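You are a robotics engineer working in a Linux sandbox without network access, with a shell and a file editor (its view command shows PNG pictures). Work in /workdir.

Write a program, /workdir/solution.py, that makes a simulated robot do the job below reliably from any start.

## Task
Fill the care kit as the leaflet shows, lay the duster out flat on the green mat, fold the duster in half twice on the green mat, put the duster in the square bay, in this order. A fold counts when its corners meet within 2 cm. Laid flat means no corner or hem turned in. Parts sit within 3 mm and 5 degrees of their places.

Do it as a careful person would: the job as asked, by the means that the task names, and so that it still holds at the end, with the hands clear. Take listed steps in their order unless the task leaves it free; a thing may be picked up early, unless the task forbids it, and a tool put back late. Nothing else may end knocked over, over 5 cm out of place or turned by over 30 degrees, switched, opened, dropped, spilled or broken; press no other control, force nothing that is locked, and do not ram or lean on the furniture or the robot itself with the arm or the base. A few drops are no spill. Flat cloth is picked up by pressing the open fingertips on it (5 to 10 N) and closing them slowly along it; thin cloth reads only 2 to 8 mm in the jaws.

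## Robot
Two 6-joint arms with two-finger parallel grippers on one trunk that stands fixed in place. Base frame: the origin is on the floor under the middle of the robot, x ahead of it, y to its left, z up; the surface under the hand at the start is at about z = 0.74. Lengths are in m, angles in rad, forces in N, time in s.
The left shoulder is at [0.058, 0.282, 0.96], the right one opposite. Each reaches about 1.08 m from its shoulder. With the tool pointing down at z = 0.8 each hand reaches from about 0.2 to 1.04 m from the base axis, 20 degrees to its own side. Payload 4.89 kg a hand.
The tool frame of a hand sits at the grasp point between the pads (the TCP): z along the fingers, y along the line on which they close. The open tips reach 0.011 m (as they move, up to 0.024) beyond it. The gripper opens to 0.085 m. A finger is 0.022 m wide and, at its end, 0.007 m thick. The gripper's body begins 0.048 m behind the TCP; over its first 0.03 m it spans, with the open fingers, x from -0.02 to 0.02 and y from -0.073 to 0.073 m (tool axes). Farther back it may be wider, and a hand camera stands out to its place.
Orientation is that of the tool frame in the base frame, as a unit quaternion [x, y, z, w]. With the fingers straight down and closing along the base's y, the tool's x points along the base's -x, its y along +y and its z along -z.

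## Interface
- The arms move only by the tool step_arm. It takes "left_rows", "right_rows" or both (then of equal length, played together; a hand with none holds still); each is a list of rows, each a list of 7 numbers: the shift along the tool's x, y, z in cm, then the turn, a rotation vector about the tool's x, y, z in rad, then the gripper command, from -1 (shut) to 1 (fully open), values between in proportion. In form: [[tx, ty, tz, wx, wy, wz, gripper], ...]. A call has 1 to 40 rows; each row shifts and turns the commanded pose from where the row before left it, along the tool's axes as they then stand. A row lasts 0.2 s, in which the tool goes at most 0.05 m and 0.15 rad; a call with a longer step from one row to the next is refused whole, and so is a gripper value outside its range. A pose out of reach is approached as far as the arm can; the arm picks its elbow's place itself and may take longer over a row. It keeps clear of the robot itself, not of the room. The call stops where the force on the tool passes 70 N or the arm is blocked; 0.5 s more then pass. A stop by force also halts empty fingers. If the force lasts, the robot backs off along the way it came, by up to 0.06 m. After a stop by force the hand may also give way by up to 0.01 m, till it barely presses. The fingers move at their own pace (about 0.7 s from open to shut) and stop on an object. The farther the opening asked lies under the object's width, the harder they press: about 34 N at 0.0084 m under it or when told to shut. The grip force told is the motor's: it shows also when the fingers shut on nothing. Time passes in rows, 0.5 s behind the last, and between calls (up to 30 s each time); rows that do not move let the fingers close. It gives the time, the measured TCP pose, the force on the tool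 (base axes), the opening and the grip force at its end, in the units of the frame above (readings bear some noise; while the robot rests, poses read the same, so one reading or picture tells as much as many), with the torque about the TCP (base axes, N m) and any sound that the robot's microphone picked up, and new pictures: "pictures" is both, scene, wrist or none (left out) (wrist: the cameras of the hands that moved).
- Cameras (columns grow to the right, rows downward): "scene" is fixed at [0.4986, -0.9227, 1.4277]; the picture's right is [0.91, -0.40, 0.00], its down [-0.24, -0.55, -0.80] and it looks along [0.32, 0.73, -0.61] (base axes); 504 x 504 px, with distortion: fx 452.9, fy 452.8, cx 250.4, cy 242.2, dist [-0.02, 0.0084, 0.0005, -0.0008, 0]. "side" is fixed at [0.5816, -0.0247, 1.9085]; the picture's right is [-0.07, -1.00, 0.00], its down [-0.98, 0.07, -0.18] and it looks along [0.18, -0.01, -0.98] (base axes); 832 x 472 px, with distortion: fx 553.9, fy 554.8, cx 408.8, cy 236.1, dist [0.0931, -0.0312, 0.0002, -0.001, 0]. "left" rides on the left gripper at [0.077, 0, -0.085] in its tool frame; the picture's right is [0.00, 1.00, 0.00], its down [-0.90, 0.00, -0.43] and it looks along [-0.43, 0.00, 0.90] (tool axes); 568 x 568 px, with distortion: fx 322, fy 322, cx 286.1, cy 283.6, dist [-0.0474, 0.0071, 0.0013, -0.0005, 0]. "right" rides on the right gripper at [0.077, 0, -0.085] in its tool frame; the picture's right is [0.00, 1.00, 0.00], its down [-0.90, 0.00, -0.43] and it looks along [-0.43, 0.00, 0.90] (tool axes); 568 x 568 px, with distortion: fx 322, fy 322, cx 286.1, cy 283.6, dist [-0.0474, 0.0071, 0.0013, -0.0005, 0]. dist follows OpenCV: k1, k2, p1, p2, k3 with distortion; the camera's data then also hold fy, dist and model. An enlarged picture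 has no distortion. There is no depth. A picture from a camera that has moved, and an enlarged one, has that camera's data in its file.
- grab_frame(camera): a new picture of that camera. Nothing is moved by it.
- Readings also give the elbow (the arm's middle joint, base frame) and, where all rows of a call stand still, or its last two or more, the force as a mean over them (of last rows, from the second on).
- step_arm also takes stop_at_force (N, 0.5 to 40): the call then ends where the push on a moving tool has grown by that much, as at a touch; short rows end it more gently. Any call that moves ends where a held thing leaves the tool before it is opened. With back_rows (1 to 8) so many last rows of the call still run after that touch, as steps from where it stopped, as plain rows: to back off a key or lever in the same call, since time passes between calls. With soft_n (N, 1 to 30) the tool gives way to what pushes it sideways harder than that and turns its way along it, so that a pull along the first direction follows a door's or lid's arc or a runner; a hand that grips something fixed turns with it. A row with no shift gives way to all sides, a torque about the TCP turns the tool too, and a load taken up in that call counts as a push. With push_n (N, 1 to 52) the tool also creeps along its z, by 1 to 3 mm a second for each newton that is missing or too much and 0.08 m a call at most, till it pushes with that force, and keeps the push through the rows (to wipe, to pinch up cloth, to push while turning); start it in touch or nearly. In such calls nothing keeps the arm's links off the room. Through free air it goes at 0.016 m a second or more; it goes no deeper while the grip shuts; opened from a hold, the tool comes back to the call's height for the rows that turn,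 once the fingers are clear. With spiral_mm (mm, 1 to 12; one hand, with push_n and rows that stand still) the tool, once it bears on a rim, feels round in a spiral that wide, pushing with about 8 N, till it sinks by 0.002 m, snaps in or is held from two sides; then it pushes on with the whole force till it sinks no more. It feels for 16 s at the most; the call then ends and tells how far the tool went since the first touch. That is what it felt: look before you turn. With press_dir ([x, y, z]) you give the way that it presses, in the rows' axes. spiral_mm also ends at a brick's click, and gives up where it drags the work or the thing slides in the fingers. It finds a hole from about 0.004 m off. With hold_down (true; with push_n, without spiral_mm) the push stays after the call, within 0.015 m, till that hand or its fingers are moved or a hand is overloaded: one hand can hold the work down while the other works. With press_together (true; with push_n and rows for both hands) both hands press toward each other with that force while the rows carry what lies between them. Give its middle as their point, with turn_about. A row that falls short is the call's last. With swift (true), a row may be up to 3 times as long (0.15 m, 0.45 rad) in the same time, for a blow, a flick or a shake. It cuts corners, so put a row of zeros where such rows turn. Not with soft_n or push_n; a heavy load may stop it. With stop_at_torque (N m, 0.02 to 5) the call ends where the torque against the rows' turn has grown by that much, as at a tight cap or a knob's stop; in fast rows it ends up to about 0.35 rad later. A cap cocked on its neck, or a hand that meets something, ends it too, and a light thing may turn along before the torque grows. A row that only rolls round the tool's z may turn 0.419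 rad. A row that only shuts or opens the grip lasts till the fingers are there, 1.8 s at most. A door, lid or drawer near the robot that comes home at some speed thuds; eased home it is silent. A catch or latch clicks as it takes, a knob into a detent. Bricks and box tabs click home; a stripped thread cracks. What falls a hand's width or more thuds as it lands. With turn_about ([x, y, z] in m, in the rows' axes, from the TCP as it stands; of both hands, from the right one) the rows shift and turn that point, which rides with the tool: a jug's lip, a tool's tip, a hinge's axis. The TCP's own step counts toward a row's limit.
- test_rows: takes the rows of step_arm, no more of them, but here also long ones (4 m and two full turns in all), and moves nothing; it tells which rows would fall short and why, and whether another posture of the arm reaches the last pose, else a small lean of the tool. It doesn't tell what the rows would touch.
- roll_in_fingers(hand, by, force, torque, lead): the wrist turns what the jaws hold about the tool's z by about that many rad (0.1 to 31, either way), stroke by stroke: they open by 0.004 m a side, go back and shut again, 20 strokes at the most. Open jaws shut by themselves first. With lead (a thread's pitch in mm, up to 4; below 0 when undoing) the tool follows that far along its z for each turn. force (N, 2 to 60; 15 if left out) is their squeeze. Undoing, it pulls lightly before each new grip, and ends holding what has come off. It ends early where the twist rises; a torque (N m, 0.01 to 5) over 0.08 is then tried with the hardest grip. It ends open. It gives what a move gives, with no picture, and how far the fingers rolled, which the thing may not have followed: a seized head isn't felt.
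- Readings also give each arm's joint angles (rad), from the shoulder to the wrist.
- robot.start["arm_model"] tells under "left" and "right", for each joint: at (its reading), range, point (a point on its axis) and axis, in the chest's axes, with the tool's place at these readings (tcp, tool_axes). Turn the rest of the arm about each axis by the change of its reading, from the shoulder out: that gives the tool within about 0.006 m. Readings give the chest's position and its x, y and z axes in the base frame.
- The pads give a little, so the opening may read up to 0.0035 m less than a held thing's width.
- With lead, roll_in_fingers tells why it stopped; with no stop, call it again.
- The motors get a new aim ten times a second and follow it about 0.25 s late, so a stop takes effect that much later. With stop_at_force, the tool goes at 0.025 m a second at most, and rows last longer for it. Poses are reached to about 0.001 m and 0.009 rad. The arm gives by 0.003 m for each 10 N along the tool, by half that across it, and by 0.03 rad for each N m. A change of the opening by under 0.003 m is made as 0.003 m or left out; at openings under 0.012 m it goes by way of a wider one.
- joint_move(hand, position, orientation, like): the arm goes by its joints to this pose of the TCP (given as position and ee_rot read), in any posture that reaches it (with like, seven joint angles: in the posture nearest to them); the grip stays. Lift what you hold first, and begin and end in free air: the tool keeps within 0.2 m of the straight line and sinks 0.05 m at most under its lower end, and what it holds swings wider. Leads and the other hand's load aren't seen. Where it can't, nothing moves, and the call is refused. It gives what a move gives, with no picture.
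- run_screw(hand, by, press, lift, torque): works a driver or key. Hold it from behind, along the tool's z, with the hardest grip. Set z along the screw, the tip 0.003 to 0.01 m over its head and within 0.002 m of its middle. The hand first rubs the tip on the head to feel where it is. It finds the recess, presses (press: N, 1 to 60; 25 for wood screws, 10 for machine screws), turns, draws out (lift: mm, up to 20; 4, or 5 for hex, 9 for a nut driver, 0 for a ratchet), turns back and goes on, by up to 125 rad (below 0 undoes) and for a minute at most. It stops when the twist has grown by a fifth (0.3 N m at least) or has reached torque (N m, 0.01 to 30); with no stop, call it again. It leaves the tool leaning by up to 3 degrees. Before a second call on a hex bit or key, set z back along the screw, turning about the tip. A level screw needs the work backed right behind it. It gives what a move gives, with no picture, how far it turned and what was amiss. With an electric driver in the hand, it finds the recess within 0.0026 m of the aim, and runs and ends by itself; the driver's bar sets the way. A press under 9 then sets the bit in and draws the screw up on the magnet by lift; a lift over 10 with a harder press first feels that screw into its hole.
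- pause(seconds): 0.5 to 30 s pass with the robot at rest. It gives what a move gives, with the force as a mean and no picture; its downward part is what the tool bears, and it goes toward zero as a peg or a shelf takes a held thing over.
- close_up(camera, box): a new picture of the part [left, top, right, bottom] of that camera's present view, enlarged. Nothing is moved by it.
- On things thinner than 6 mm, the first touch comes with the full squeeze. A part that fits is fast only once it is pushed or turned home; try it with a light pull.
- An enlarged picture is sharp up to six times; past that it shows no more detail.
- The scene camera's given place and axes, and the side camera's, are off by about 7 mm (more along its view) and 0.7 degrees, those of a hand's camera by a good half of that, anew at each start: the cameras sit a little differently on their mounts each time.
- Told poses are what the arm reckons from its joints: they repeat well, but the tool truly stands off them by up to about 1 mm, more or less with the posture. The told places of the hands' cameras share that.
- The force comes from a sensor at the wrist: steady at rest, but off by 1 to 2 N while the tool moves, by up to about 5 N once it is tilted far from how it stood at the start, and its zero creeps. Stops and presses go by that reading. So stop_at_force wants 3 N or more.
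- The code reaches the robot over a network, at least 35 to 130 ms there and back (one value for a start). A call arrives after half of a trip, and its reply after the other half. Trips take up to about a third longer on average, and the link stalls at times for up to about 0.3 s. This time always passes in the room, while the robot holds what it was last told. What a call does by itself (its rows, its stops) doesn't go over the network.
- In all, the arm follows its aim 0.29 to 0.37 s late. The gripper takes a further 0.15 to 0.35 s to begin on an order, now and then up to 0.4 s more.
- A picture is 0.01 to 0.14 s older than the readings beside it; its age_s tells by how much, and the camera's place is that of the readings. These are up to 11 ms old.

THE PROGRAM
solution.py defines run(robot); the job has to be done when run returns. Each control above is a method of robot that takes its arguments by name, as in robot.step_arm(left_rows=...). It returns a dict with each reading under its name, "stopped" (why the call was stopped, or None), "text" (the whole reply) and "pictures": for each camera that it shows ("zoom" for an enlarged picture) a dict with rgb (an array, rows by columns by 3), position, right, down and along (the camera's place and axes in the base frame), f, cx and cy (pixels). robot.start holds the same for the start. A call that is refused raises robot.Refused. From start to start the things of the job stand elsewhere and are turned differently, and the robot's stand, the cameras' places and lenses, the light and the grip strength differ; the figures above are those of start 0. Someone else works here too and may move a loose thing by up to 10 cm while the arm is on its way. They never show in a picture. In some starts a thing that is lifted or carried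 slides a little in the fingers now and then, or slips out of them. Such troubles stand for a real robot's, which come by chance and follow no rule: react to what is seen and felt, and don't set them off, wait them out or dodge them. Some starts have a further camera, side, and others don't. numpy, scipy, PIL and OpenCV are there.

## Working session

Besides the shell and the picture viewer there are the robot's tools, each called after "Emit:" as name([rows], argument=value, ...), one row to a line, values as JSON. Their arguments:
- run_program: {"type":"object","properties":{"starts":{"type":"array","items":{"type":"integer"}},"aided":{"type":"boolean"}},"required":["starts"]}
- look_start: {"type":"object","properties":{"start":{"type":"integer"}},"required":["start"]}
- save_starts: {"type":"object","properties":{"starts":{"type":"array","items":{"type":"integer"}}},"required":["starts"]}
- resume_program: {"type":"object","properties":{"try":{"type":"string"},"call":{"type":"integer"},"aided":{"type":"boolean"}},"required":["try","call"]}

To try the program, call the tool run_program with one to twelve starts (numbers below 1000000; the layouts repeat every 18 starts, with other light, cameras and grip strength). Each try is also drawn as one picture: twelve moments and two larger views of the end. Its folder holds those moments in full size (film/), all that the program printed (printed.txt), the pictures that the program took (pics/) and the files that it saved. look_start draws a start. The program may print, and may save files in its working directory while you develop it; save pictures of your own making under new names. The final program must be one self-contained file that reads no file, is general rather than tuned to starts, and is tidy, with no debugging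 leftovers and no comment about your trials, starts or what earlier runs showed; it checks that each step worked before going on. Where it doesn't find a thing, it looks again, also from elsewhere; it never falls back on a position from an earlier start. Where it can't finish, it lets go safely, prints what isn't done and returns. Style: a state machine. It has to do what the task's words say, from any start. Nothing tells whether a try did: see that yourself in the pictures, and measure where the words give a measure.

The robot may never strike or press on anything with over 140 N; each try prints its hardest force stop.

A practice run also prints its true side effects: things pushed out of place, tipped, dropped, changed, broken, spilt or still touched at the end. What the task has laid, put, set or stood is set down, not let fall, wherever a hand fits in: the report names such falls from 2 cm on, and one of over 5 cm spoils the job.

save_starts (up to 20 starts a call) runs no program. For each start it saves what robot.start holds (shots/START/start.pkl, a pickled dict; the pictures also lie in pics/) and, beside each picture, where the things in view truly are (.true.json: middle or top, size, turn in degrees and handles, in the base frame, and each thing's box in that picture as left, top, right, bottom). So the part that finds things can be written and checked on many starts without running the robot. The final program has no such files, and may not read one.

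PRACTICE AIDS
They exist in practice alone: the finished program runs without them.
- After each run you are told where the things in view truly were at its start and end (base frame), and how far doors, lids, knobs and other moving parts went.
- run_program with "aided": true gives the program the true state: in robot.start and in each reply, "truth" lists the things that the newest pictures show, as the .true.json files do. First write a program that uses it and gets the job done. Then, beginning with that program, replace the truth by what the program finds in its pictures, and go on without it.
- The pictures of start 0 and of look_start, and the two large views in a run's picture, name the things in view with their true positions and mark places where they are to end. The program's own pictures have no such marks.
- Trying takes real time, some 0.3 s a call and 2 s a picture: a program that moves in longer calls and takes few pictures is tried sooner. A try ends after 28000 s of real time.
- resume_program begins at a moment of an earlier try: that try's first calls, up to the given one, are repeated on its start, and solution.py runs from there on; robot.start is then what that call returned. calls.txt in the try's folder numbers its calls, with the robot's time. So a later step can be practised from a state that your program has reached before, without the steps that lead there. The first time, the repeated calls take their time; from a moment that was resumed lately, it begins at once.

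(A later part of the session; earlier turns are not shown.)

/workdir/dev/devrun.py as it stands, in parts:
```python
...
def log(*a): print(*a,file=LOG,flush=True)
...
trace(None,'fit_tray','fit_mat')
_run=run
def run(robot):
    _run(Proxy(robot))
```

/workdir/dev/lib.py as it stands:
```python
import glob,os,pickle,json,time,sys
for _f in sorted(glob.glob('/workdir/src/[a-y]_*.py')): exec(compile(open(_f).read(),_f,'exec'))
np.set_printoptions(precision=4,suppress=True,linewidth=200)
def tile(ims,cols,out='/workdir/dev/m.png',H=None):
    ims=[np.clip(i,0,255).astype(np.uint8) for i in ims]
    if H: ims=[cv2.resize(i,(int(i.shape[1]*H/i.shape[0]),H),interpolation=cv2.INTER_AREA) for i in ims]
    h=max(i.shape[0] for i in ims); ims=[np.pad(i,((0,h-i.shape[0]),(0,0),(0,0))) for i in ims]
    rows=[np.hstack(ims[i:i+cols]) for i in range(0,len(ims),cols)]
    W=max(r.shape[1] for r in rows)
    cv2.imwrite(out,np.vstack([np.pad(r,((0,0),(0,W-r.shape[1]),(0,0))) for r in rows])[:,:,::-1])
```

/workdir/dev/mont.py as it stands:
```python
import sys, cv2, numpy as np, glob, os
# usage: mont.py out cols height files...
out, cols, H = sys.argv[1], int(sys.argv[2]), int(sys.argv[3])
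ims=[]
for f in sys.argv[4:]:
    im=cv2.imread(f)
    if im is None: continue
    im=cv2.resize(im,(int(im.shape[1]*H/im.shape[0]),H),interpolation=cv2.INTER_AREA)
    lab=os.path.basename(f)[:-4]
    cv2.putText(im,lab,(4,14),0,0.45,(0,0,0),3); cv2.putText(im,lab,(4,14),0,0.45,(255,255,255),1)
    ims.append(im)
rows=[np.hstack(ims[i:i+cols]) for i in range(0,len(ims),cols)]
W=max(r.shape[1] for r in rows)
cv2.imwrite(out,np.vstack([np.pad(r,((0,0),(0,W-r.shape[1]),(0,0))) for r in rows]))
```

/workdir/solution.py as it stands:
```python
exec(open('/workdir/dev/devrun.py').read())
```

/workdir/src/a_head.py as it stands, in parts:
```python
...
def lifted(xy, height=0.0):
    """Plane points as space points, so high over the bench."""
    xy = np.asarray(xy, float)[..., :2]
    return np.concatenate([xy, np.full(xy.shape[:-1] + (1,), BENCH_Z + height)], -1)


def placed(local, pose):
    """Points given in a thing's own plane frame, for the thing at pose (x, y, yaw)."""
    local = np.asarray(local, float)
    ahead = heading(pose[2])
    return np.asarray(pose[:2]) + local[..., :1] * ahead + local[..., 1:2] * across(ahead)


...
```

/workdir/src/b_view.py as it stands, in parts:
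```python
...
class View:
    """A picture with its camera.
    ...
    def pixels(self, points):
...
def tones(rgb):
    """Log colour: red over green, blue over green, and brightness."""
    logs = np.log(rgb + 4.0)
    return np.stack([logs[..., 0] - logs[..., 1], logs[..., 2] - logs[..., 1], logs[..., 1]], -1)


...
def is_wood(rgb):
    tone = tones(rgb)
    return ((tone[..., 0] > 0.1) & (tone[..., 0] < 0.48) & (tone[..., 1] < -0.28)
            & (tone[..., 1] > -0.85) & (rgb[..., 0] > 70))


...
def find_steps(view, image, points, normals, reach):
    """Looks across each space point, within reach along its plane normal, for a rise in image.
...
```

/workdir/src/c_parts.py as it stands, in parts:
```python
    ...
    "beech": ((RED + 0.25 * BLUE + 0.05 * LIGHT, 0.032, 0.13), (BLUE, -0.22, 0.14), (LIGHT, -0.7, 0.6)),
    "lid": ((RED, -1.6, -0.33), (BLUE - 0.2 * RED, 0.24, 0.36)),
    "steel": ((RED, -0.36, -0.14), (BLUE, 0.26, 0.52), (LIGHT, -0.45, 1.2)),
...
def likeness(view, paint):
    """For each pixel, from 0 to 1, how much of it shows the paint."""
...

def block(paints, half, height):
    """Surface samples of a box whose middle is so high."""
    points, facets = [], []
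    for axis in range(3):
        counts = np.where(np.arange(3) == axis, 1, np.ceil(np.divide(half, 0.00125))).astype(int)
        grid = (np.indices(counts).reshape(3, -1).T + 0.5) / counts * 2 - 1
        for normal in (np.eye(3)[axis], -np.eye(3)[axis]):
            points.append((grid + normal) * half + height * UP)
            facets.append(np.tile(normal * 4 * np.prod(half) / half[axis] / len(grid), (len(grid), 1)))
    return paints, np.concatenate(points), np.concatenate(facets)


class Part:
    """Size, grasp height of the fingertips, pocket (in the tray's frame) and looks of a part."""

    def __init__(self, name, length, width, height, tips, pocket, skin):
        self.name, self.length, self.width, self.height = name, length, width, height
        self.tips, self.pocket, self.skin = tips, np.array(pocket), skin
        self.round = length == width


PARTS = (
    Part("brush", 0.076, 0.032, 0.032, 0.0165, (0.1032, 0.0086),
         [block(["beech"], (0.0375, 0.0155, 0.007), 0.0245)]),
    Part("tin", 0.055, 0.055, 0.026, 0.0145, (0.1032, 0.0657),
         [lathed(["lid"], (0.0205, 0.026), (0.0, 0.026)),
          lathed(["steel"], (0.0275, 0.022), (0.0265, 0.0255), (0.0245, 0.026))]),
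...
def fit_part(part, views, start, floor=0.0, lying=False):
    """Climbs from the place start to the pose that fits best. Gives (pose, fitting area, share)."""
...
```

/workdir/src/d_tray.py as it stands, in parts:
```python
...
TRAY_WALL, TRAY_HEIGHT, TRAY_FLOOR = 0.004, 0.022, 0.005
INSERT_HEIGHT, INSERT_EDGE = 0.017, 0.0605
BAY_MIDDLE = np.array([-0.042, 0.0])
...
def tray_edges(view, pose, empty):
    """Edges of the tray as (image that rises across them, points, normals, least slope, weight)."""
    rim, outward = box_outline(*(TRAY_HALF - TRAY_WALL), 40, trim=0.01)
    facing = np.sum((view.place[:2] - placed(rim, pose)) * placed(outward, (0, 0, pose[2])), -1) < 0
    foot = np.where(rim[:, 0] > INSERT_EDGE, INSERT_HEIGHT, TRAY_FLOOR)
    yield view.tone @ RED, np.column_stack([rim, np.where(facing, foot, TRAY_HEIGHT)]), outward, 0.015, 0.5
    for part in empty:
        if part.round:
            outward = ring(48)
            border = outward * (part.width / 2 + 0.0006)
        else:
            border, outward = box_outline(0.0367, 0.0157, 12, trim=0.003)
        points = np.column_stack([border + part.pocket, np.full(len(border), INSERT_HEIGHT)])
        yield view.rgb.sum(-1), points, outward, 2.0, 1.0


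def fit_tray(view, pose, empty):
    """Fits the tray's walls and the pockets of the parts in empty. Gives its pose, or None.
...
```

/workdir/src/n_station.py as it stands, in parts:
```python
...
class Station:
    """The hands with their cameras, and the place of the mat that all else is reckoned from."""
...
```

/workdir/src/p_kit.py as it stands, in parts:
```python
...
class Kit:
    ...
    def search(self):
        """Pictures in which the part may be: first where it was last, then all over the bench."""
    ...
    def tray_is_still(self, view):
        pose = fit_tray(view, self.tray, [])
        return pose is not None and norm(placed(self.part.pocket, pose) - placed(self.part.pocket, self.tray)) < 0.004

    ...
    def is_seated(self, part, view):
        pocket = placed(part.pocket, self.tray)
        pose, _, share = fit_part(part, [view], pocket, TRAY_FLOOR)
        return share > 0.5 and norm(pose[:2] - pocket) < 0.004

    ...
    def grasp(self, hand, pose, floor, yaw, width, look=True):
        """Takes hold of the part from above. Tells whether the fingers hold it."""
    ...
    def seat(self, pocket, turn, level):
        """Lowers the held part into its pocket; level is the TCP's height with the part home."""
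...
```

```bash
cd /workdir; grep -v 'look<' runs/014_start90/log.txt | sed -e 's/tin\[[^]]*\] //; s/bottle\[[^]]*\]//; s/slicker\[[^]]*\]//; s/tray\[.*//' | cut -c1-150 | sed -n 20,50p; grep -A8 'left the' runs/014_start90/log.txt runs/014_start3/log.txt -h| sed -e 's/tin\[[^]]*\] //; s/bottle\[[^]]*\]//; s/slicker\[[^]]*\]//; s/tray\[.*//' | cut -c1-150; ls runs/014_start90/pics | head -50 | grep png | tr '\n' ' '; python dev/mont.py dev/m.png 3 500 runs/014_start0/pics/04[45]_right.png runs/014_start0/pics/03[67]_right.png runs/014_start90/pics/03[67]_right.png
```

```text
   #25 t=44/67 rest<make_room<carry  r[0.6199, -0.5107, 0.9803] F[-0.2, 1.2, -0.3] w85.2 
   #26 t=50/82 carry<bring_to_stage  l[0.701, -0.1078, 0.7934] F[0.3, 0.4, -0.7] w31.9 
carry(left,0,[0.6998, -0.1073]) -> True
   #27 t=52/86 bring_to_stage<stage_part {'stop_at_force': 3} l[0.7016, -0.1077, 0.7805] F[0.2, -0.1, 0.8] w31.9 STOP stopped in row 6 (left hand): th
   #28 t=54/90 let_go<lost<bring_to_stage  l[0.7014, -0.1075, 0.875] F[0.1, 0.1, -0.6] w54.0 
stage_part() -> find_part
   #31 pic right brush[0.703, -0.107, 0.756]   
   #33 pic right brush[0.703, -0.107, 0.756]   
inspect(brush,[0.7038, -0.1063, 3.2875],V) -> ([0.7029, -0.1065, 3.325],0,False)
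find_part() -> insert_part
   #35 pic right brush[0.703, -0.107, 0.756]   
fit_tray(V,[0.7792, -0.4199, 0.0038],(brush,tin,slicker,bottle)) -> [0.7796, -0.4202, 0.0033]
   #36 t=69/116 grasp<insert_part  r[0.7032, -0.1065, 0.7933] F[0.5, -0.1, 1.4] w85.2 
   #37 pic right brush[0.703, -0.107, 0.756]   
grasp(right,[0.7029, -0.1065, 3.325],0,-1.387,0.076) -> False
insert_part() -> find_part
   #39 pic right brush[0.703, -0.107, 0.756]   
   #41 pic right brush[0.703, -0.107, 0.756]   
inspect(brush,[0.7039, -0.106, 3.2938],V) -> ([0.7029, -0.1069, 3.3312],0,False)
find_part() -> insert_part
   #43 pic right brush[0.703, -0.107, 0.756]   
fit_tray(V,[0.7796, -0.4202, 0.0033],(brush,tin,slicker,bottle)) -> [0.7796, -0.4202, 0.0033]
   #44 t=82/135 grasp<insert_part  r[0.7033, -0.106, 0.7951] F[0.4, -0.1, 1.1] w85.2 
   #45 pic right brush[0.703, -0.107, 0.756]   
grasp(right,[0.7029, -0.1069, 3.3312],0,-1.381,0.076) -> False
insert_part() -> find_part
   #47 pic right brush[0.703, -0.107, 0.756]   
   #49 pic right brush[0.703, -0.107, 0.756]   
inspect(brush,[0.7034, -0.1061, 3.2875],V) -> ([0.703, -0.1068, 3.3312],0,False)
find_part() -> insert_part
   #51 pic right brush[0.703, -0.107, 0.756]   
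   #135 t=235/395 carry<insert_part  r[0.7504, -0.167, 0.7962] F[0.1, -0.4, 0.1] w22.1 STOP stopped in row 6 (right hand): the held thing left the too
   #136 t=238/398 let_go<lost<carry  r[0.7503, -0.1674, 0.8753] F[0.5, -0.4, 1.1] w54.0 
carry(right,0,[0.8827, -0.4115],R) -> False
insert_part() -> find_part
   #137 t=241/403 rest  l[0.6205, 0.2894, 0.98] F[0.2, -0.1, -0.3] w54.0 r[0.6202, -0.5097, 0.9796] F[-0.3, -0.1, 0.5] w54.0 
--
   #106 t=196/351 carry<insert_part  r[0.7432, -0.0699, 0.7956] F[0.2, 0.2, 0.6] w22.1 STOP stopped in row 6 (right hand): the held thing left the too
   #107 t=198/355 let_go<lost<carry  r[0.7431, -0.07, 0.8751] F[0.5, -0.3, 0.4] w54.1 
carry(right,0,[0.8827, -0.26],R) -> False
insert_part() -> find_part
   #108 t=200/358 look<search<find_part  r[0.7127, -0.0705, 0.9604] F[0.4, -0.2, 0.2] w84.8 
   #109 pic right brush[0.722, -0.039, 0.756]   
   #110 t=202/362 look<inspect  r[0.7536, -0.037, 0.8745] F[0.3, -0.5, 0.5] w84.8 
   #111 pic right brush[0.722, -0.039, 0.756]   
inspect(brush,[0.7235, -0.0375, 3.1875],V) -> ([0.7221, -0.0378, 3.1875],0,False)
000_left.png 000_right.png 000_scene.png 000_side.png 004_left.png 006_left.png 009_left.png 013_right.png 015_right.png 018_right.png 020_right.png 022_left.png 025_left.png 027_left.png 039_right.png 042_right.png 044_right.png 047_right.png 049_right.png 052_right.png 054_right.png 057_right.png 059_right.png 062_right.png 064_right.png [ WARN:0@0.016] global loadsave.cpp:275 findDecoder imread_('runs/014_start0/pics/03[67]_right.png'): can't open/read file: check file path/integrity
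[ WARN:0@0.016] global loadsave.cpp:275 findDecoder imread_('runs/014_start90/pics/03[67]_right.png'): can't open/read file: check file path/integrity
```

View /workdir/dev/m.png

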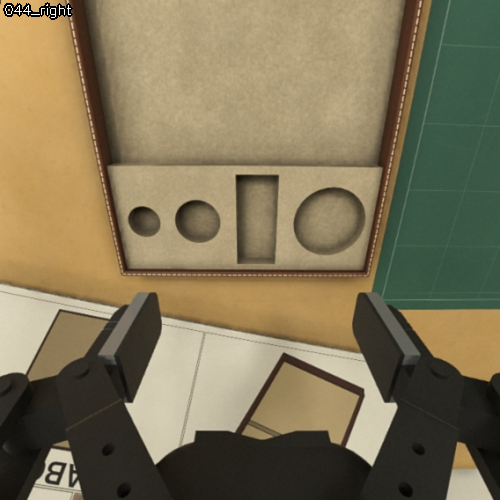

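```bash
cd /workdir; cat >> dev/lib.py <<'EOF'
import re,ast
def picfile(run,n):
    L=[int(m) for m in re.findall(r'#(\d+) pic',open('/workdir/runs/%s/log.txt'%run).read())]
    F=[f for f in sorted(glob.glob('/workdir/runs/%s/pics/*.png'%run),key=lambda f:int(os.path.basename(f).split('_')[0])) if not os.path.basename(f).startswith('000')]
    return F[L.index(n)]
def load(run,n):
    f=picfile(run,n); p=json.load(open(f[:-3]+'json')); p['rgb']=cv2.imread(f)[:,:,::-1]; h=f.split('_')[-1][:-4]
    txt=open('/workdir/runs/%s/log.txt'%run).read()
    cal='/workdir/runs/%s/cal.pkl'%run
    if os.path.exists(cal):
        C=pickle.load(open(cal,'rb')); return View(p,mount=C['mount'][h],bench=C['bench'][h])
    M=[ast.literal_eval(m) for m in re.findall(r'fit_mat.*-> (.*)',txt)]
    rgb=cv2.imread(picfile(run,3 if h=='left' else 10))[:,:,::-1].astype(np.float32)
    return View(p,mount=np.array(M[h=='right'][1]),bench=np.median(tones(rgb[is_wood(rgb)]),0))
EOF
cat > dev/v5.py <<'EOF'
exec(open('/workdir/dev/lib.py').read())
a=load('014_start0',45); b=load('014_start90',37)
print(fit_part(PARTS[0],[b],np.array([0.7029,-0.1065])))
tile([a.rgb,b.rgb,likeness(b,'beech')[...,None]*np.ones(3)*255],3)
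EOF
python dev/v5.py; df -h /workdir | tail -1
```

```text
(array([ 0.7029, -0.113 ,  3.3375]), np.float64(9417.452139534935), np.float64(0.786854276413288))
/dev/vda        252G  2.0G   80G   3% /
```

View /workdir/dev/m.png

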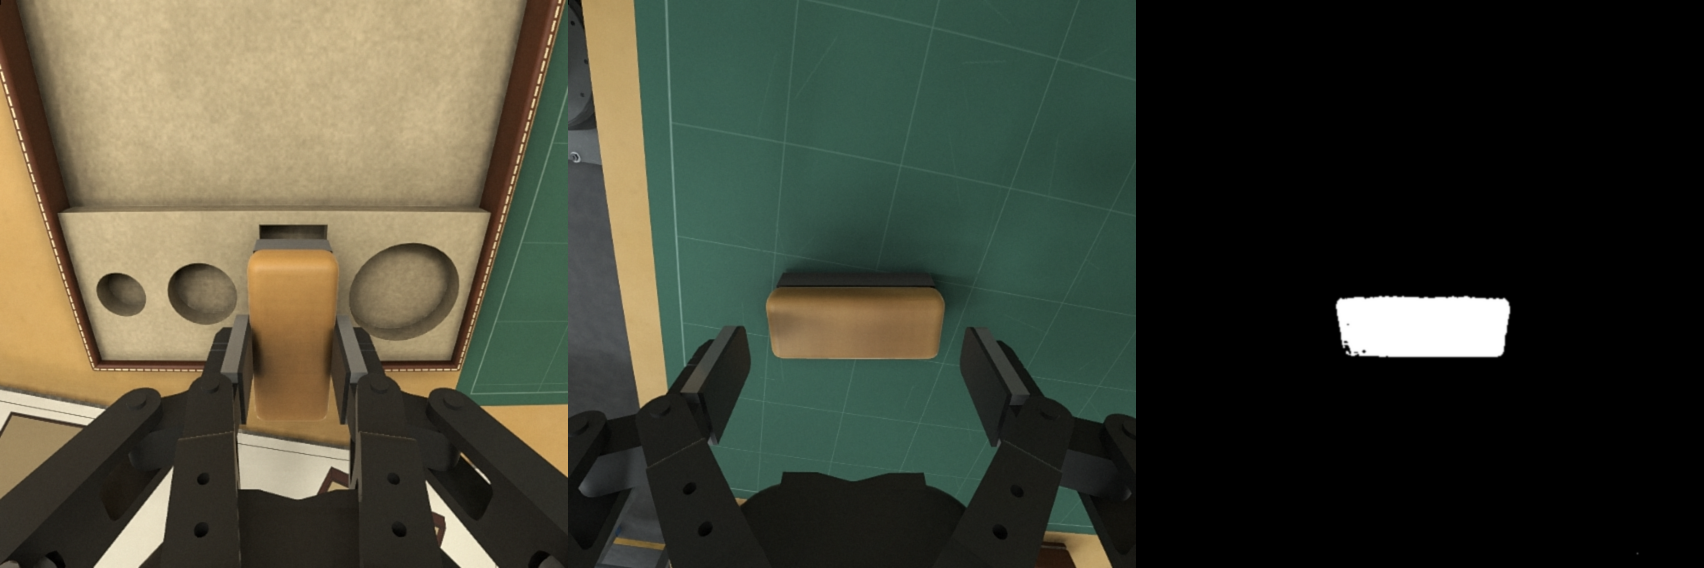

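```bash
cd /workdir; python - <<'EOF'
s=open('/workdir/src/c_parts.py').read()
a=s.index('def block'); b=s.index('class Part')
s=s[:a]+'''def block(paints, half, height, faces):
    """Surface samples of a box whose middle is so high: of its faces across the given axes."""
    points, facets = [], []
    for axis in faces:
        counts = np.where(np.arange(3) == axis, 1, np.ceil(np.divide(half, 0.00125))).astype(int)
        grid = (np.indices(counts).reshape(3, -1).T + 0.5) / counts * 2 - 1
        for normal in (np.eye(3)[axis], -np.eye(3)[axis])[:1 + (axis < 2)]:
            points.append((grid + normal) * half + height * UP)
            facets.append(np.tile(normal * 4 * np.prod(half) / half[axis] / len(grid), (len(grid), 1)))
    return paints, np.concatenate(points), np.concatenate(facets)


'''+s[b:]
s=s.replace('''[block(["beech"], (0.0375, 0.0155, 0.007), 0.0245)]),''','''[block(["beech"], (0.037, 0.015, 0.007), 0.0245, (2,)),
          block(["beech", "olive"], (0.0375, 0.0155, 0.006), 0.0235, (0, 1))]),''')
s=s.replace('''    "lid": (''','''    "olive": ((RED, -0.25, 0.04), (BLUE + 0.5 * RED, -0.25, -0.005), (LIGHT, -1.3, -0.15)),
    "lid": (''')
open('/workdir/src/c_parts.py','w').write(s)
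s=open('/workdir/src/d_tray.py').read()
s=s.replace('''    for part in empty:
        if part.round:''','''    step = np.column_stack([np.full(30, INSERT_EDGE), np.linspace(-0.09, 0.09, 30), np.full(30, INSERT_HEIGHT)])
    yield view.rgb.sum(-1), step, np.tile((1.0, 0.0), (30, 1)), 2.0, 0.5
    for part in empty:
        if part.round:''').replace('0.017, 0.0605','0.017, 0.059')
open('/workdir/src/d_tray.py','w').write(s)
EOF
cat > dev/v5.py <<'EOF'
exec(open('/workdir/dev/lib.py').read())
a=load('014_start0',45); b=load('014_start90',37)
print(fit_part(PARTS[0],[b],np.array([0.7029,-0.1065])))
print(b.tone[284:304:2,290]); print(fit_tray(a,np.array([0.7802, -0.4205, -0.0001]),[]))
EOF
python dev/v5.py; python dev/t_tray2.py 2>&1 | grep -v -i 'warn\|return \|ret = ' | tail -4;  python -u dev/t_parts.py | grep brush
```

```text
(array([ 0.7044, -0.1091,  3.4625]), np.float64(8963.135555008706), np.float64(0.788571691940259))
[[-0.1733  0.316  -1.313 ]
 [-0.1037  0.1183 -1.3166]
 [-0.0228  0.0067 -0.8491]
 [ 0.0458 -0.1481 -0.8858]
 [ 0.0647 -0.1696 -0.8582]
 [ 0.092  -0.1545 -0.8217]
 [ 0.1014 -0.1574 -0.699 ]
 [ 0.1119 -0.1443 -0.5578]
 [ 0.1163 -0.1271 -0.4444]
 [ 0.1186 -0.0849 -0.3495]]
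[ 0.7811 -0.4205 -0.0003]
(0, True) [-0.0348     nan -0.1977  0.583 ]
(1, True) [1.0825 1.0488 1.1135 1.1187]
(0, False) [-0.2829 -0.2145  0.11    0.2388]
(1, False) [0.7679 0.9336 0.8866 1.0565]
_start0 brush   (1,0.85,1516) | close [-1.1 -0.1] 0.98 0.5 both 0.95/7589 lying 0.95/3081 0.2s
start11 brush   (1,0.88,1302) | close [-1.6 -0.3] 0.94 -0.1 both 0.93/7085 lying 0.97/3453 0.1s
start12 brush   (1,0.98,1576) | close [-0.4 -0.8] 0.99 -0.3 both 0.99/7548 lying 0.98/2853 0.2s
start17 brush   (1,0.91,1496) | close [-0.9 -0. ] 0.98 0.5 both 0.97/7905 lying 0.95/3395 0.1s
_start3 brush   (1,0.86,1283) | close [-1.6  1.8] 0.82 0.8 both 0.83/6585 lying 0.98/2885 0.1s
_start4 brush   (1,0.96,1696) | close [-0.4  1.4] 0.97 -1.1 both 0.97/7551 lying 0.97/3074 0.1s
_start7 brush   (1,0.92,1439) | close [-0.5  1.3] 0.97 0.4 both 0.96/7411 lying 0.99/3097 0.1s
_start8 brush   (0,0.92,1479) | close [0.1 1. ] 0.96 0.4 both 0.95/7305 lying 0.98/3122 0.1s
```

```bash
cd /workdir; sed -i 's/    "olive": .*/    "shaded beech": ((RED, 0.02, 0.18), (BLUE, -0.28, -0.09), (LIGHT, -1.4, -0.3)),/; s/"beech", "olive"/"beech", "shaded beech"/' src/c_parts.py; sed -i 's/0.017, 0.059/0.017, 0.06/' src/d_tray.py; python dev/v5.py | head -1;  python -u dev/t_parts.py | grep brush
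python - <<'EOF'
s=open('/workdir/dev/devrun.py').read()
s=s.replace("_run=run\n","""_cal=Station.calibrate
def calibrate(self,hand):
    _cal(self,hand); pickle.dump(dict(mount=self.mount,bench=self.bench,mat=self.mat),open('cal.pkl','wb'))
Station.calibrate=calibrate
_run=run
""")
open('/workdir/dev/devrun.py','w').write(s)
EOF
cat > dev/sum.sh <<'EOF'
#!/bin/bash
# one line of states per try
for d in /workdir/runs/$1_*; do echo "== $(basename $d): $(grep -o '^[a-z_]*()\|left the tool\|^grasp(.*False\|^seat.*False\|^is_seated.*False\|^tray_is.*False\|spiral_mm\|push_n\|TILT[0-9][0-9][0-9]*' $d/log.txt | sed -e 's/()//; s/(.*False/-NO/; s/_part//' | grep -v '^find$' | uniq | tr '\n' ' ')"; done
EOF
chmod +x dev/sum.sh
```

```text
(array([ 0.7044, -0.1082,  3.325 ]), np.float64(10032.979629349771), np.float64(0.867481427602236))
_start0 brush   (1,0.85,1513) | close [-1.1 -0.1] 0.98 0.5 both 0.95/7585 lying 0.95/3068 0.2s
start11 brush   (3,0.88,1305) | close [-1.6 -0.3] 0.94 -0.1 both 0.93/7086 lying 0.95/3360 0.2s
start12 brush   (1,0.98,1576) | close [-0.4 -0.8] 0.99 -0.3 both 0.99/7548 lying 0.97/2877 0.2s
start17 brush   (1,0.91,1496) | close [-0.9 -0. ] 0.98 0.5 both 0.97/7901 lying 0.92/3311 0.1s
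_start3 brush   (1,0.86,1283) | close [-1.6  1.8] 0.82 0.8 both 0.83/6583 lying 0.98/2979 0.1s
_start4 brush   (1,0.96,1696) | close [-0.4  1.4] 0.97 -1.1 both 0.97/7551 lying 0.97/3053 0.1s
_start7 brush   (1,0.91,1438) | close [-0.5  1.3] 0.97 0.4 both 0.96/7408 lying 0.99/3097 0.1s
_start8 brush   (0,0.92,1478) | close [0.1 1. ] 0.96 0.4 both 0.95/7304 lying 0.98/3158 0.2s
```

Emit:
run_program(starts=[0,72,90,3,8,17], aided=true)

```text
start 0: the program ran to its end; ended at 634 s after 307 calls; force stops 0; side effects: none; picture: runs/015_start0/film.png
truly, at the start (base frame, m): wax tin middle [0.717, 0.124, 0.753], turned -7.0 degrees; horsehair brush middle [0.655, 0.313, 0.756], turned 100.0 degrees; balm bottle middle [0.783, 0.352, 0.779], turned 119.0 degrees; edge slicker middle [0.623, 0.407, 0.771], turned -7.0 degrees; duster middle [0.932, 0.204, 0.762], its own corners [[0.94, 0.323, 0.745], [0.909, 0.206, 0.741], [1.024, 0.117, 0.741], [0.875, 0.274, 0.76]], 20% lying open; green mat top [0.79, -0.11, 0.74], turned -90.0 degrees; square bay top [0.738, -0.42, 0.745], turned -90.0 degrees; care kit tray middle [0.78, -0.42, 0.751], turned -90.0 degrees
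truly, at the end (base frame, m): wax tin middle [0.701, -0.109, 0.753], turned -10.0 degrees; horsehair brush middle [0.885, -0.413, 0.761], turned 90.0 degrees; balm bottle middle [0.783, 0.352, 0.779], turned 119.0 degrees; edge slicker middle [0.623, 0.407, 0.771], turned -7.0 degrees; duster middle [0.932, 0.204, 0.762], its own corners [[0.94, 0.323, 0.745], [0.909, 0.206, 0.741], [1.024, 0.117, 0.741], [0.875, 0.274, 0.76]], 20% lying open; green mat top [0.79, -0.11, 0.74], turned -90.0 degrees; square bay top [0.739, -0.42, 0.745], turned -91.0 degrees; care kit tray middle [0.781, -0.42, 0.751], turned -91.0 degrees; door lever middle [0.389, 0.672, 1.021], turned to -0.0 degrees (shut 0.0, open 40.0)
truly, parts that move: door lever turns from 0 (shut) to 40 (open) degrees: -0 at the start, -0 to -0 on the way, -0 at the end
Not done: the tin cannot be brought into its pocket

start 72: the program ran to its end; ended at 541 s after 280 calls; force stops 0; side effects: none; picture: runs/015_start72/film.png
truly, at the start (base frame, m): wax tin middle [0.717, 0.124, 0.753], turned -7.0 degrees; horsehair brush middle [0.655, 0.313, 0.756], turned 100.0 degrees; balm bottle middle [0.783, 0.352, 0.779], turned 119.0 degrees; edge slicker middle [0.623, 0.407, 0.771], turned -7.0 degrees; duster middle [0.932, 0.204, 0.762], its own corners [[0.94, 0.323, 0.745], [0.909, 0.206, 0.741], [1.024, 0.117, 0.741], [0.875, 0.274, 0.76]], 20% lying open; green mat top [0.79, -0.11, 0.74], turned -90.0 degrees; square bay top [0.738, -0.42, 0.745], turned -90.0 degrees; care kit tray middle [0.78, -0.42, 0.751], turned -90.0 degrees
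truly, at the end (base frame, m): wax tin middle [0.698, -0.108, 0.753], turned -27.0 degrees; horsehair brush middle [0.882, -0.412, 0.761], turned 90.0 degrees; balm bottle middle [0.783, 0.352, 0.779], turned 119.0 degrees; edge slicker middle [0.623, 0.407, 0.771], turned -7.0 degrees; duster middle [0.932, 0.204, 0.762], its own corners [[0.94, 0.323, 0.745], [0.909, 0.206, 0.741], [1.024, 0.117, 0.741], [0.875, 0.274, 0.76]], 20% lying open; green mat top [0.79, -0.11, 0.74], turned -90.0 degrees; square bay top [0.737, -0.42, 0.745], turned -90.0 degrees; care kit tray middle [0.78, -0.42, 0.751], turned -90.0 degrees; door lever middle [0.389, 0.672, 1.021], turned to -0.0 degrees (shut 0.0, open 40.0)
truly, parts that move: door lever turns from 0 (shut) to 40 (open) degrees: -0 at the start, -0 to -0 on the way, -0 at the end
Not done: the tin cannot be brought into its pocket

start 90: the program ran to its end; ended at 620 s after 315 calls; force stops 0; side effects: none; picture: runs/015_start90/film.png
truly, at the start (base frame, m): wax tin middle [0.717, 0.124, 0.753], turned -7.0 degrees; horsehair brush middle [0.655, 0.313, 0.756], turned 100.0 degrees; balm bottle middle [0.783, 0.352, 0.779], turned 119.0 degrees; edge slicker middle [0.623, 0.407, 0.771], turned -7.0 degrees; duster middle [0.932, 0.204, 0.762], its own corners [[0.94, 0.323, 0.745], [0.909, 0.206, 0.741], [1.024, 0.117, 0.741], [0.875, 0.274, 0.76]], 20% lying open; green mat top [0.79, -0.11, 0.74], turned -90.0 degrees; square bay top [0.738, -0.42, 0.745], turned -90.0 degrees; care kit tray middle [0.78, -0.42, 0.751], turned -90.0 degrees
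truly, at the end (base frame, m): wax tin middle [0.698, -0.106, 0.753], turned -9.0 degrees; horsehair brush middle [0.882, -0.41, 0.761], turned 90.0 degrees; balm bottle middle [0.783, 0.352, 0.779], turned 119.0 degrees; edge slicker middle [0.623, 0.407, 0.771], turned -7.0 degrees; duster middle [0.932, 0.204, 0.762], its own corners [[0.94, 0.323, 0.745], [0.909, 0.206, 0.741], [1.024, 0.117, 0.741], [0.875, 0.274, 0.76]], 20% lying open; green mat top [0.79, -0.11, 0.74], turned -90.0 degrees; square bay top [0.737, -0.42, 0.745], turned -90.0 degrees; care kit tray middle [0.779, -0.42, 0.751], turned -90.0 degrees
Not done: the tin cannot be brought into its pocket

start 3: the program ran to its end; ended at 547 s after 283 calls; force stops 0; side effects: none; picture: runs/015_start3/film.png
truly, at the start (base frame, m): wax tin middle [0.725, 0.244, 0.753], turned -62.0 degrees; horsehair brush middle [0.645, 0.254, 0.756], turned 6.0 degrees; balm bottle middle [0.671, 0.442, 0.779], turned -17.0 degrees; edge slicker middle [0.757, 0.354, 0.771], turned 117.0 degrees; duster middle [0.907, 0.333, 0.762], its own corners [[0.869, 0.446, 0.741], [0.887, 0.329, 0.741], [0.985, 0.302, 0.742], [0.839, 0.326, 0.741]], 18% lying open; green mat top [0.79, 0.04, 0.74], turned -90.0 degrees; square bay top [0.738, -0.27, 0.745], turned -90.0 degrees; care kit tray middle [0.78, -0.27, 0.751], turned -90.0 degrees
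truly, at the end (base frame, m): wax tin middle [0.698, -0.003, 0.753], turned -63.0 degrees; horsehair brush middle [0.883, -0.26, 0.761], turned 90.0 degrees; balm bottle middle [0.671, 0.442, 0.779], turned -17.0 degrees; edge slicker middle [0.757, 0.354, 0.771], turned 117.0 degrees; duster middle [0.907, 0.333, 0.762], its own corners [[0.869, 0.446, 0.741], [0.887, 0.329, 0.741], [0.985, 0.302, 0.742], [0.839, 0.326, 0.741]], 18% lying open; green mat top [0.79, 0.04, 0.74], turned -90.0 degrees; square bay top [0.738, -0.27, 0.745], turned -90.0 degrees; care kit tray middle [0.78, -0.27, 0.751], turned -90.0 degrees; door lever middle [0.389, 0.822, 1.021], turned to -0.0 degrees (shut 0.0, open 40.0)
truly, parts that move: door lever turns from 0 (shut) to 40 (open) degrees: -0 at the start, -0 to -0 on the way, -0 at the end
Not done: the tin cannot be brought into its pocket

start 8: the program ran to its end; ended at 590 s after 283 calls; force stops 0; side effects: none; picture: runs/015_start8/film.png
truly, at the start (base frame, m): wax tin middle [0.599, 0.109, 0.753], turned -32.0 degrees; horsehair brush middle [0.726, 0.311, 0.756], turned 166.0 degrees; balm bottle middle [0.708, 0.154, 0.779], turned -64.0 degrees; edge slicker middle [0.606, 0.276, 0.771], turned 16.0 degrees; duster middle [0.925, 0.159, 0.758], its own corners [[0.902, 0.267, 0.741], [0.908, 0.163, 0.741], [1.028, 0.046, 0.741], [0.827, 0.156, 0.741]], 31% lying open; green mat top [0.79, -0.11, 0.74], turned -90.0 degrees; square bay top [0.738, -0.42, 0.745], turned -90.0 degrees; care kit tray middle [0.78, -0.42, 0.751], turned -90.0 degrees; door lever middle [0.389, 0.672, 1.021], turned to -0.0 degrees (shut 0.0, open 40.0)
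truly, at the end (base frame, m): wax tin middle [0.7, -0.109, 0.753], turned -27.0 degrees; horsehair brush middle [0.883, -0.411, 0.761], turned 90.0 degrees; balm bottle middle [0.708, 0.154, 0.779], turned -64.0 degrees; edge slicker middle [0.606, 0.276, 0.771], turned 16.0 degrees; duster middle [0.925, 0.159, 0.758], its own corners [[0.902, 0.267, 0.741], [0.908, 0.163, 0.741], [1.028, 0.046, 0.741], [0.827, 0.156, 0.741]], 31% lying open; green mat top [0.79, -0.11, 0.74], turned -90.0 degrees; square bay top [0.738, -0.42, 0.745], turned -90.0 degrees; care kit tray middle [0.78, -0.42, 0.751], turned -90.0 degrees; door lever middle [0.389, 0.672, 1.021], turned to -0.0 degrees (shut 0.0, open 40.0)
truly, parts that move: door lever turns from 0 (shut) to 40 (open) degrees: -0 at the start, -0 to -0 on the way, -0 at the end
Not done: the tin cannot be brought into its pocket

start 17: the program ran to its end; ended at 537 s after 277 calls; force stops 0; side effects: none; picture: runs/015_start17/film.png
truly, at the start (base frame, m): wax tin middle [0.643, 0.333, 0.753], turned -113.0 degrees; horsehair brush middle [0.741, 0.527, 0.756], turned -109.0 degrees; balm bottle middle [0.827, 0.547, 0.779], turned -77.0 degrees; edge slicker middle [0.606, 0.447, 0.771], turned 14.0 degrees; duster middle [0.877, 0.313, 0.76], its own corners [[0.825, 0.404, 0.741], [0.87, 0.322, 0.741], [0.99, 0.241, 0.741], [0.8, 0.305, 0.741]], 24% lying open; green mat top [0.79, 0.09, 0.74], turned -90.0 degrees; square bay top [0.738, -0.22, 0.745], turned -90.0 degrees; care kit tray middle [0.78, -0.22, 0.751], turned -90.0 degrees; door lever middle [0.389, 0.872, 1.021], turned to -0.0 degrees (shut 0.0, open 40.0)
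truly, at the end (base frame, m): wax tin middle [0.698, 0.031, 0.753], turned -117.0 degrees; horsehair brush middle [0.882, -0.212, 0.761], turned -90.0 degrees; balm bottle middle [0.827, 0.547, 0.779], turned -77.0 degrees; edge slicker middle [0.606, 0.447, 0.771], turned 14.0 degrees; duster middle [0.877, 0.313, 0.76], its own corners [[0.825, 0.404, 0.741], [0.87, 0.322, 0.741], [0.99, 0.241, 0.741], [0.8, 0.305, 0.741]], 24% lying open; green mat top [0.79, 0.09, 0.74], turned -90.0 degrees; square bay top [0.737, -0.22, 0.745], turned -90.0 degrees; care kit tray middle [0.78, -0.22, 0.751], turned -90.0 degrees; door lever middle [0.389, 0.872, 1.021], turned to -0.0 degrees (shut 0.0, open 40.0)
truly, parts that move: door lever turns from 0 (shut) to 40 (open) degrees: -0 at the start, -0 to -0 on the way, -0 at the end
Not done: the tin cannot be brought into its pocket
```

```bash
cd /workdir; dev/sum.sh 015
```

```text
== 015_start0: stage left the tool insert push_n spiral_mm seat-NO insert push_n spiral_mm insert check tray_is_still-NO insert left the tool insert tray_is_still-NO insert tray_is_still-NO insert tray_is_still-NO insert tray_is_still-NO insert left the tool insert tray_is_still-NO left the tool insert stage tray_is_still-NO insert tray_is_still-NO insert tray_is_still-NO insert 
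== 015_start17: stage push_n insert check stage tray_is_still-NO insert tray_is_still-NO insert tray_is_still-NO insert tray_is_still-NO insert tray_is_still-NO insert tray_is_still-NO insert tray_is_still-NO insert tray_is_still-NO insert tray_is_still-NO insert tray_is_still-NO insert tray_is_still-NO insert 
== 015_start3: stage grasp-NO insert check stage tray_is_still-NO insert tray_is_still-NO insert tray_is_still-NO left the tool insert tray_is_still-NO insert tray_is_still-NO insert tray_is_still-NO left the tool insert tray_is_still-NO insert tray_is_still-NO insert tray_is_still-NO insert tray_is_still-NO insert tray_is_still-NO insert 
== 015_start72: stage left the tool insert check tray_is_still-NO insert grasp-NO insert tray_is_still-NO insert left the tool insert tray_is_still-NO left the tool insert tray_is_still-NO insert tray_is_still-NO insert left the tool insert tray_is_still-NO insert tray_is_still-NO insert tray_is_still-NO insert tray_is_still-NO insert 
== 015_start8: stage insert check tray_is_still-NO insert tray_is_still-NO insert tray_is_still-NO insert tray_is_still-NO insert tray_is_still-NO insert tray_is_still-NO insert tray_is_still-NO insert tray_is_still-NO insert tray_is_still-NO insert tray_is_still-NO insert tray_is_still-NO insert tray_is_still-NO insert 
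== 015_start90: stage left the tool insert stage grasp-NO insert push_n insert check tray_is_still-NO insert tray_is_still-NO insert left the tool insert tray_is_still-NO insert tray_is_still-NO insert tray_is_still-NO insert left the tool insert tray_is_still-NO insert tray_is_still-NO insert tray_is_still-NO left the tool insert tray_is_still-NO insert tray_is_still-NO insert 
```

```bash
cd /workdir; cat > dev/show.sh <<'EOF'
#!/bin/bash
# show.sh run pattern before after [max]
grep -v 'look<' /workdir/runs/$1/log.txt | grep -m${5:-1} -B$3 -A$4 -e "$2" | sed -e 's/stopped in row/row/; s/; the commanded.*//; s/the force on the tool changed.*/force/' | cut -c1-${W:-190}
EOF
chmod +x dev/show.sh; dev/show.sh 015_start0 'seat(.*False' 14 0 | grep -v pic; dev/show.sh 015_start0 'seat(.*True' 10 0 | grep -v pic; for s in 8 17 3; do dev/show.sh 015_start$s 'tray_is_still(V) -> False' 2 0; done
cat > dev/v5.py <<'EOF'
exec(open('/workdir/dev/lib.py').read())
ims=[]
for run,c in (('015_start8',-0.42),('015_start17',-0.22)):
  L=open('/workdir/runs/%s/log.txt'%run).read().split('\n'); i=[i for i,l in enumerate(L) if l.startswith('tray_is_still(V) -> F')][0]
  v=load(run,int(re.search(r'#(\d+)',L[i-2]).group(1)))
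  im=cv2.resize(v.rgb,None,fx=1.5,fy=1.5); p=np.array([0.78,c,0])
  for img,l,n,least,w in tray_edges(v,p,[]):
    P=lifted(placed(l,p))+l[:,2:]*UP; e,sl=find_steps(v,img,P,n,0.005)
    for u in v.pixels(P): cv2.circle(im,tuple((1.5*u).round().astype(int).tolist()),2,(255,0,0),-1)
    for u in e[sl>least]: cv2.circle(im,tuple((1.5*u).round().astype(int).tolist()),2,(0,0,255),-1)
  ims.append(im[:700])
tile(ims,2)
EOF
python dev/v5.py
```

```text
   #56 t=102/112 let_go<insert_part  r[0.7246, -0.139, 0.793] F[-0.1, -0.3, -0.6] w84.8 
   #57 t=105/115 grasp<insert_part  r[0.7245, -0.1392, 0.8042] F[0.0, -0.6, -0.6] w54.0 
   #58 t=106/117 grasp<insert_part {'stop_at_force': 4} r[0.7245, -0.1391, 0.7806] F[0.3, -0.3, 0.4] w54.0 
   #59 t=108/118 grasp<insert_part  r[0.7246, -0.1391, 0.7807] F[0.2, -0.4, 0.5] w32.0 
grasp(right,[0.7246, -0.139, 0.793],0,0.03966,0.032) -> True
   #60 t=113/124 carry<insert_part  r[0.8844, -0.4119, 0.8131] F[0.2, -0.7, -0.6] w32.0 
carry(right,0,[0.8834, -0.4119],R) -> True
fit_tray(V,[0.7802, -0.4205, -0.0006],()) -> [0.7803, -0.4206, -0.0009]
tray_is_still(V) -> True
   #62 t=114/126 seat<insert_part {'stop_at_force': 3} r[0.8835, -0.4116, 0.8013] F[0.2, -0.7, -0.3] w32.0 
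   #63 t=116/130 seat<insert_part {'stop_at_force': 4} r[0.8838, -0.4115, 0.7894] F[0.4, -0.2, 0.7] w32.0 STOP row 9 (right hand): force
   #64 t=119/133 seat<insert_part {'push_n': 8} r[0.8839, -0.4115, 0.7893] F[-1.5, -0.5, 8.1] w32.0 
   #65 t=136/160 seat<insert_part {'push_n': 8, 'spiral_mm': 4} r[0.8842, -0.412, 0.7891] F[-2.5, -0.6, 8.8] w32.0 
seat([0.8834, -0.4119],R,0.7857) -> False
grasp(right,[0.706, -0.1056, 0.7934],0,0,0.032) -> True
   #83 t=174/207 carry<insert_part  r[0.8844, -0.4124, 0.813] F[-0.1, -0.1, -0.2] w32.0 
carry(right,0,[0.8844, -0.4127],R) -> True
fit_tray(V,[0.7811, -0.4205, -0.0071],()) -> [0.781, -0.4205, -0.009]
tray_is_still(V) -> True
   #85 t=175/210 seat<insert_part {'stop_at_force': 3} r[0.8843, -0.4123, 0.8026] F[-0.1, -0.8, -0.2] w32.0 
   #86 t=178/214 seat<insert_part {'stop_at_force': 4} r[0.8843, -0.4122, 0.7887] F[0.1, -0.7, 0.8] w32.0 STOP row 10 (right hand): force
   #87 t=180/218 seat<insert_part {'push_n': 8} r[0.8843, -0.4123, 0.7885] F[-2.5, -0.8, 7.7] w32.0 
   #88 t=197/244 seat<insert_part {'push_n': 8, 'spiral_mm': 4} r[0.8847, -0.4126, 0.7883] F[-1.7, -0.3, 7.3] w32.0 
seat([0.8844, -0.4127],R,0.7865) -> True
   #70 pic right tin[0.884, -0.354, 0.789] brush[0.883, -0.411, 0.761] bottle[0.708, 0.154, 0.779] slicker[0.606, 0.276, 0.771] tray[0.78, -0.42, 0.751]
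fit_tray(V,[0.7792, -0.4192, -0.0017],()) -> None
tray_is_still(V) -> False
   #83 pic right tin[0.882, -0.156, 0.79] brush[0.882, -0.212, 0.761] bottle[0.827, 0.547, 0.779] slicker[0.606, 0.447, 0.771] tray[0.78, -0.22, 0.751]
fit_tray(V,[0.7786, -0.2213, 0.002],()) -> None
tray_is_still(V) -> False
   #90 pic right tin[0.884, -0.203, 0.79] TILT1 brush[0.883, -0.26, 0.761] bottle[0.671, 0.442, 0.779] slicker[0.757, 0.354, 0.771] tray[0.78, -0.27, 0.751]
fit_tray(V,[0.78, -0.2686, 0.0027],()) -> None
tray_is_still(V) -> False
```

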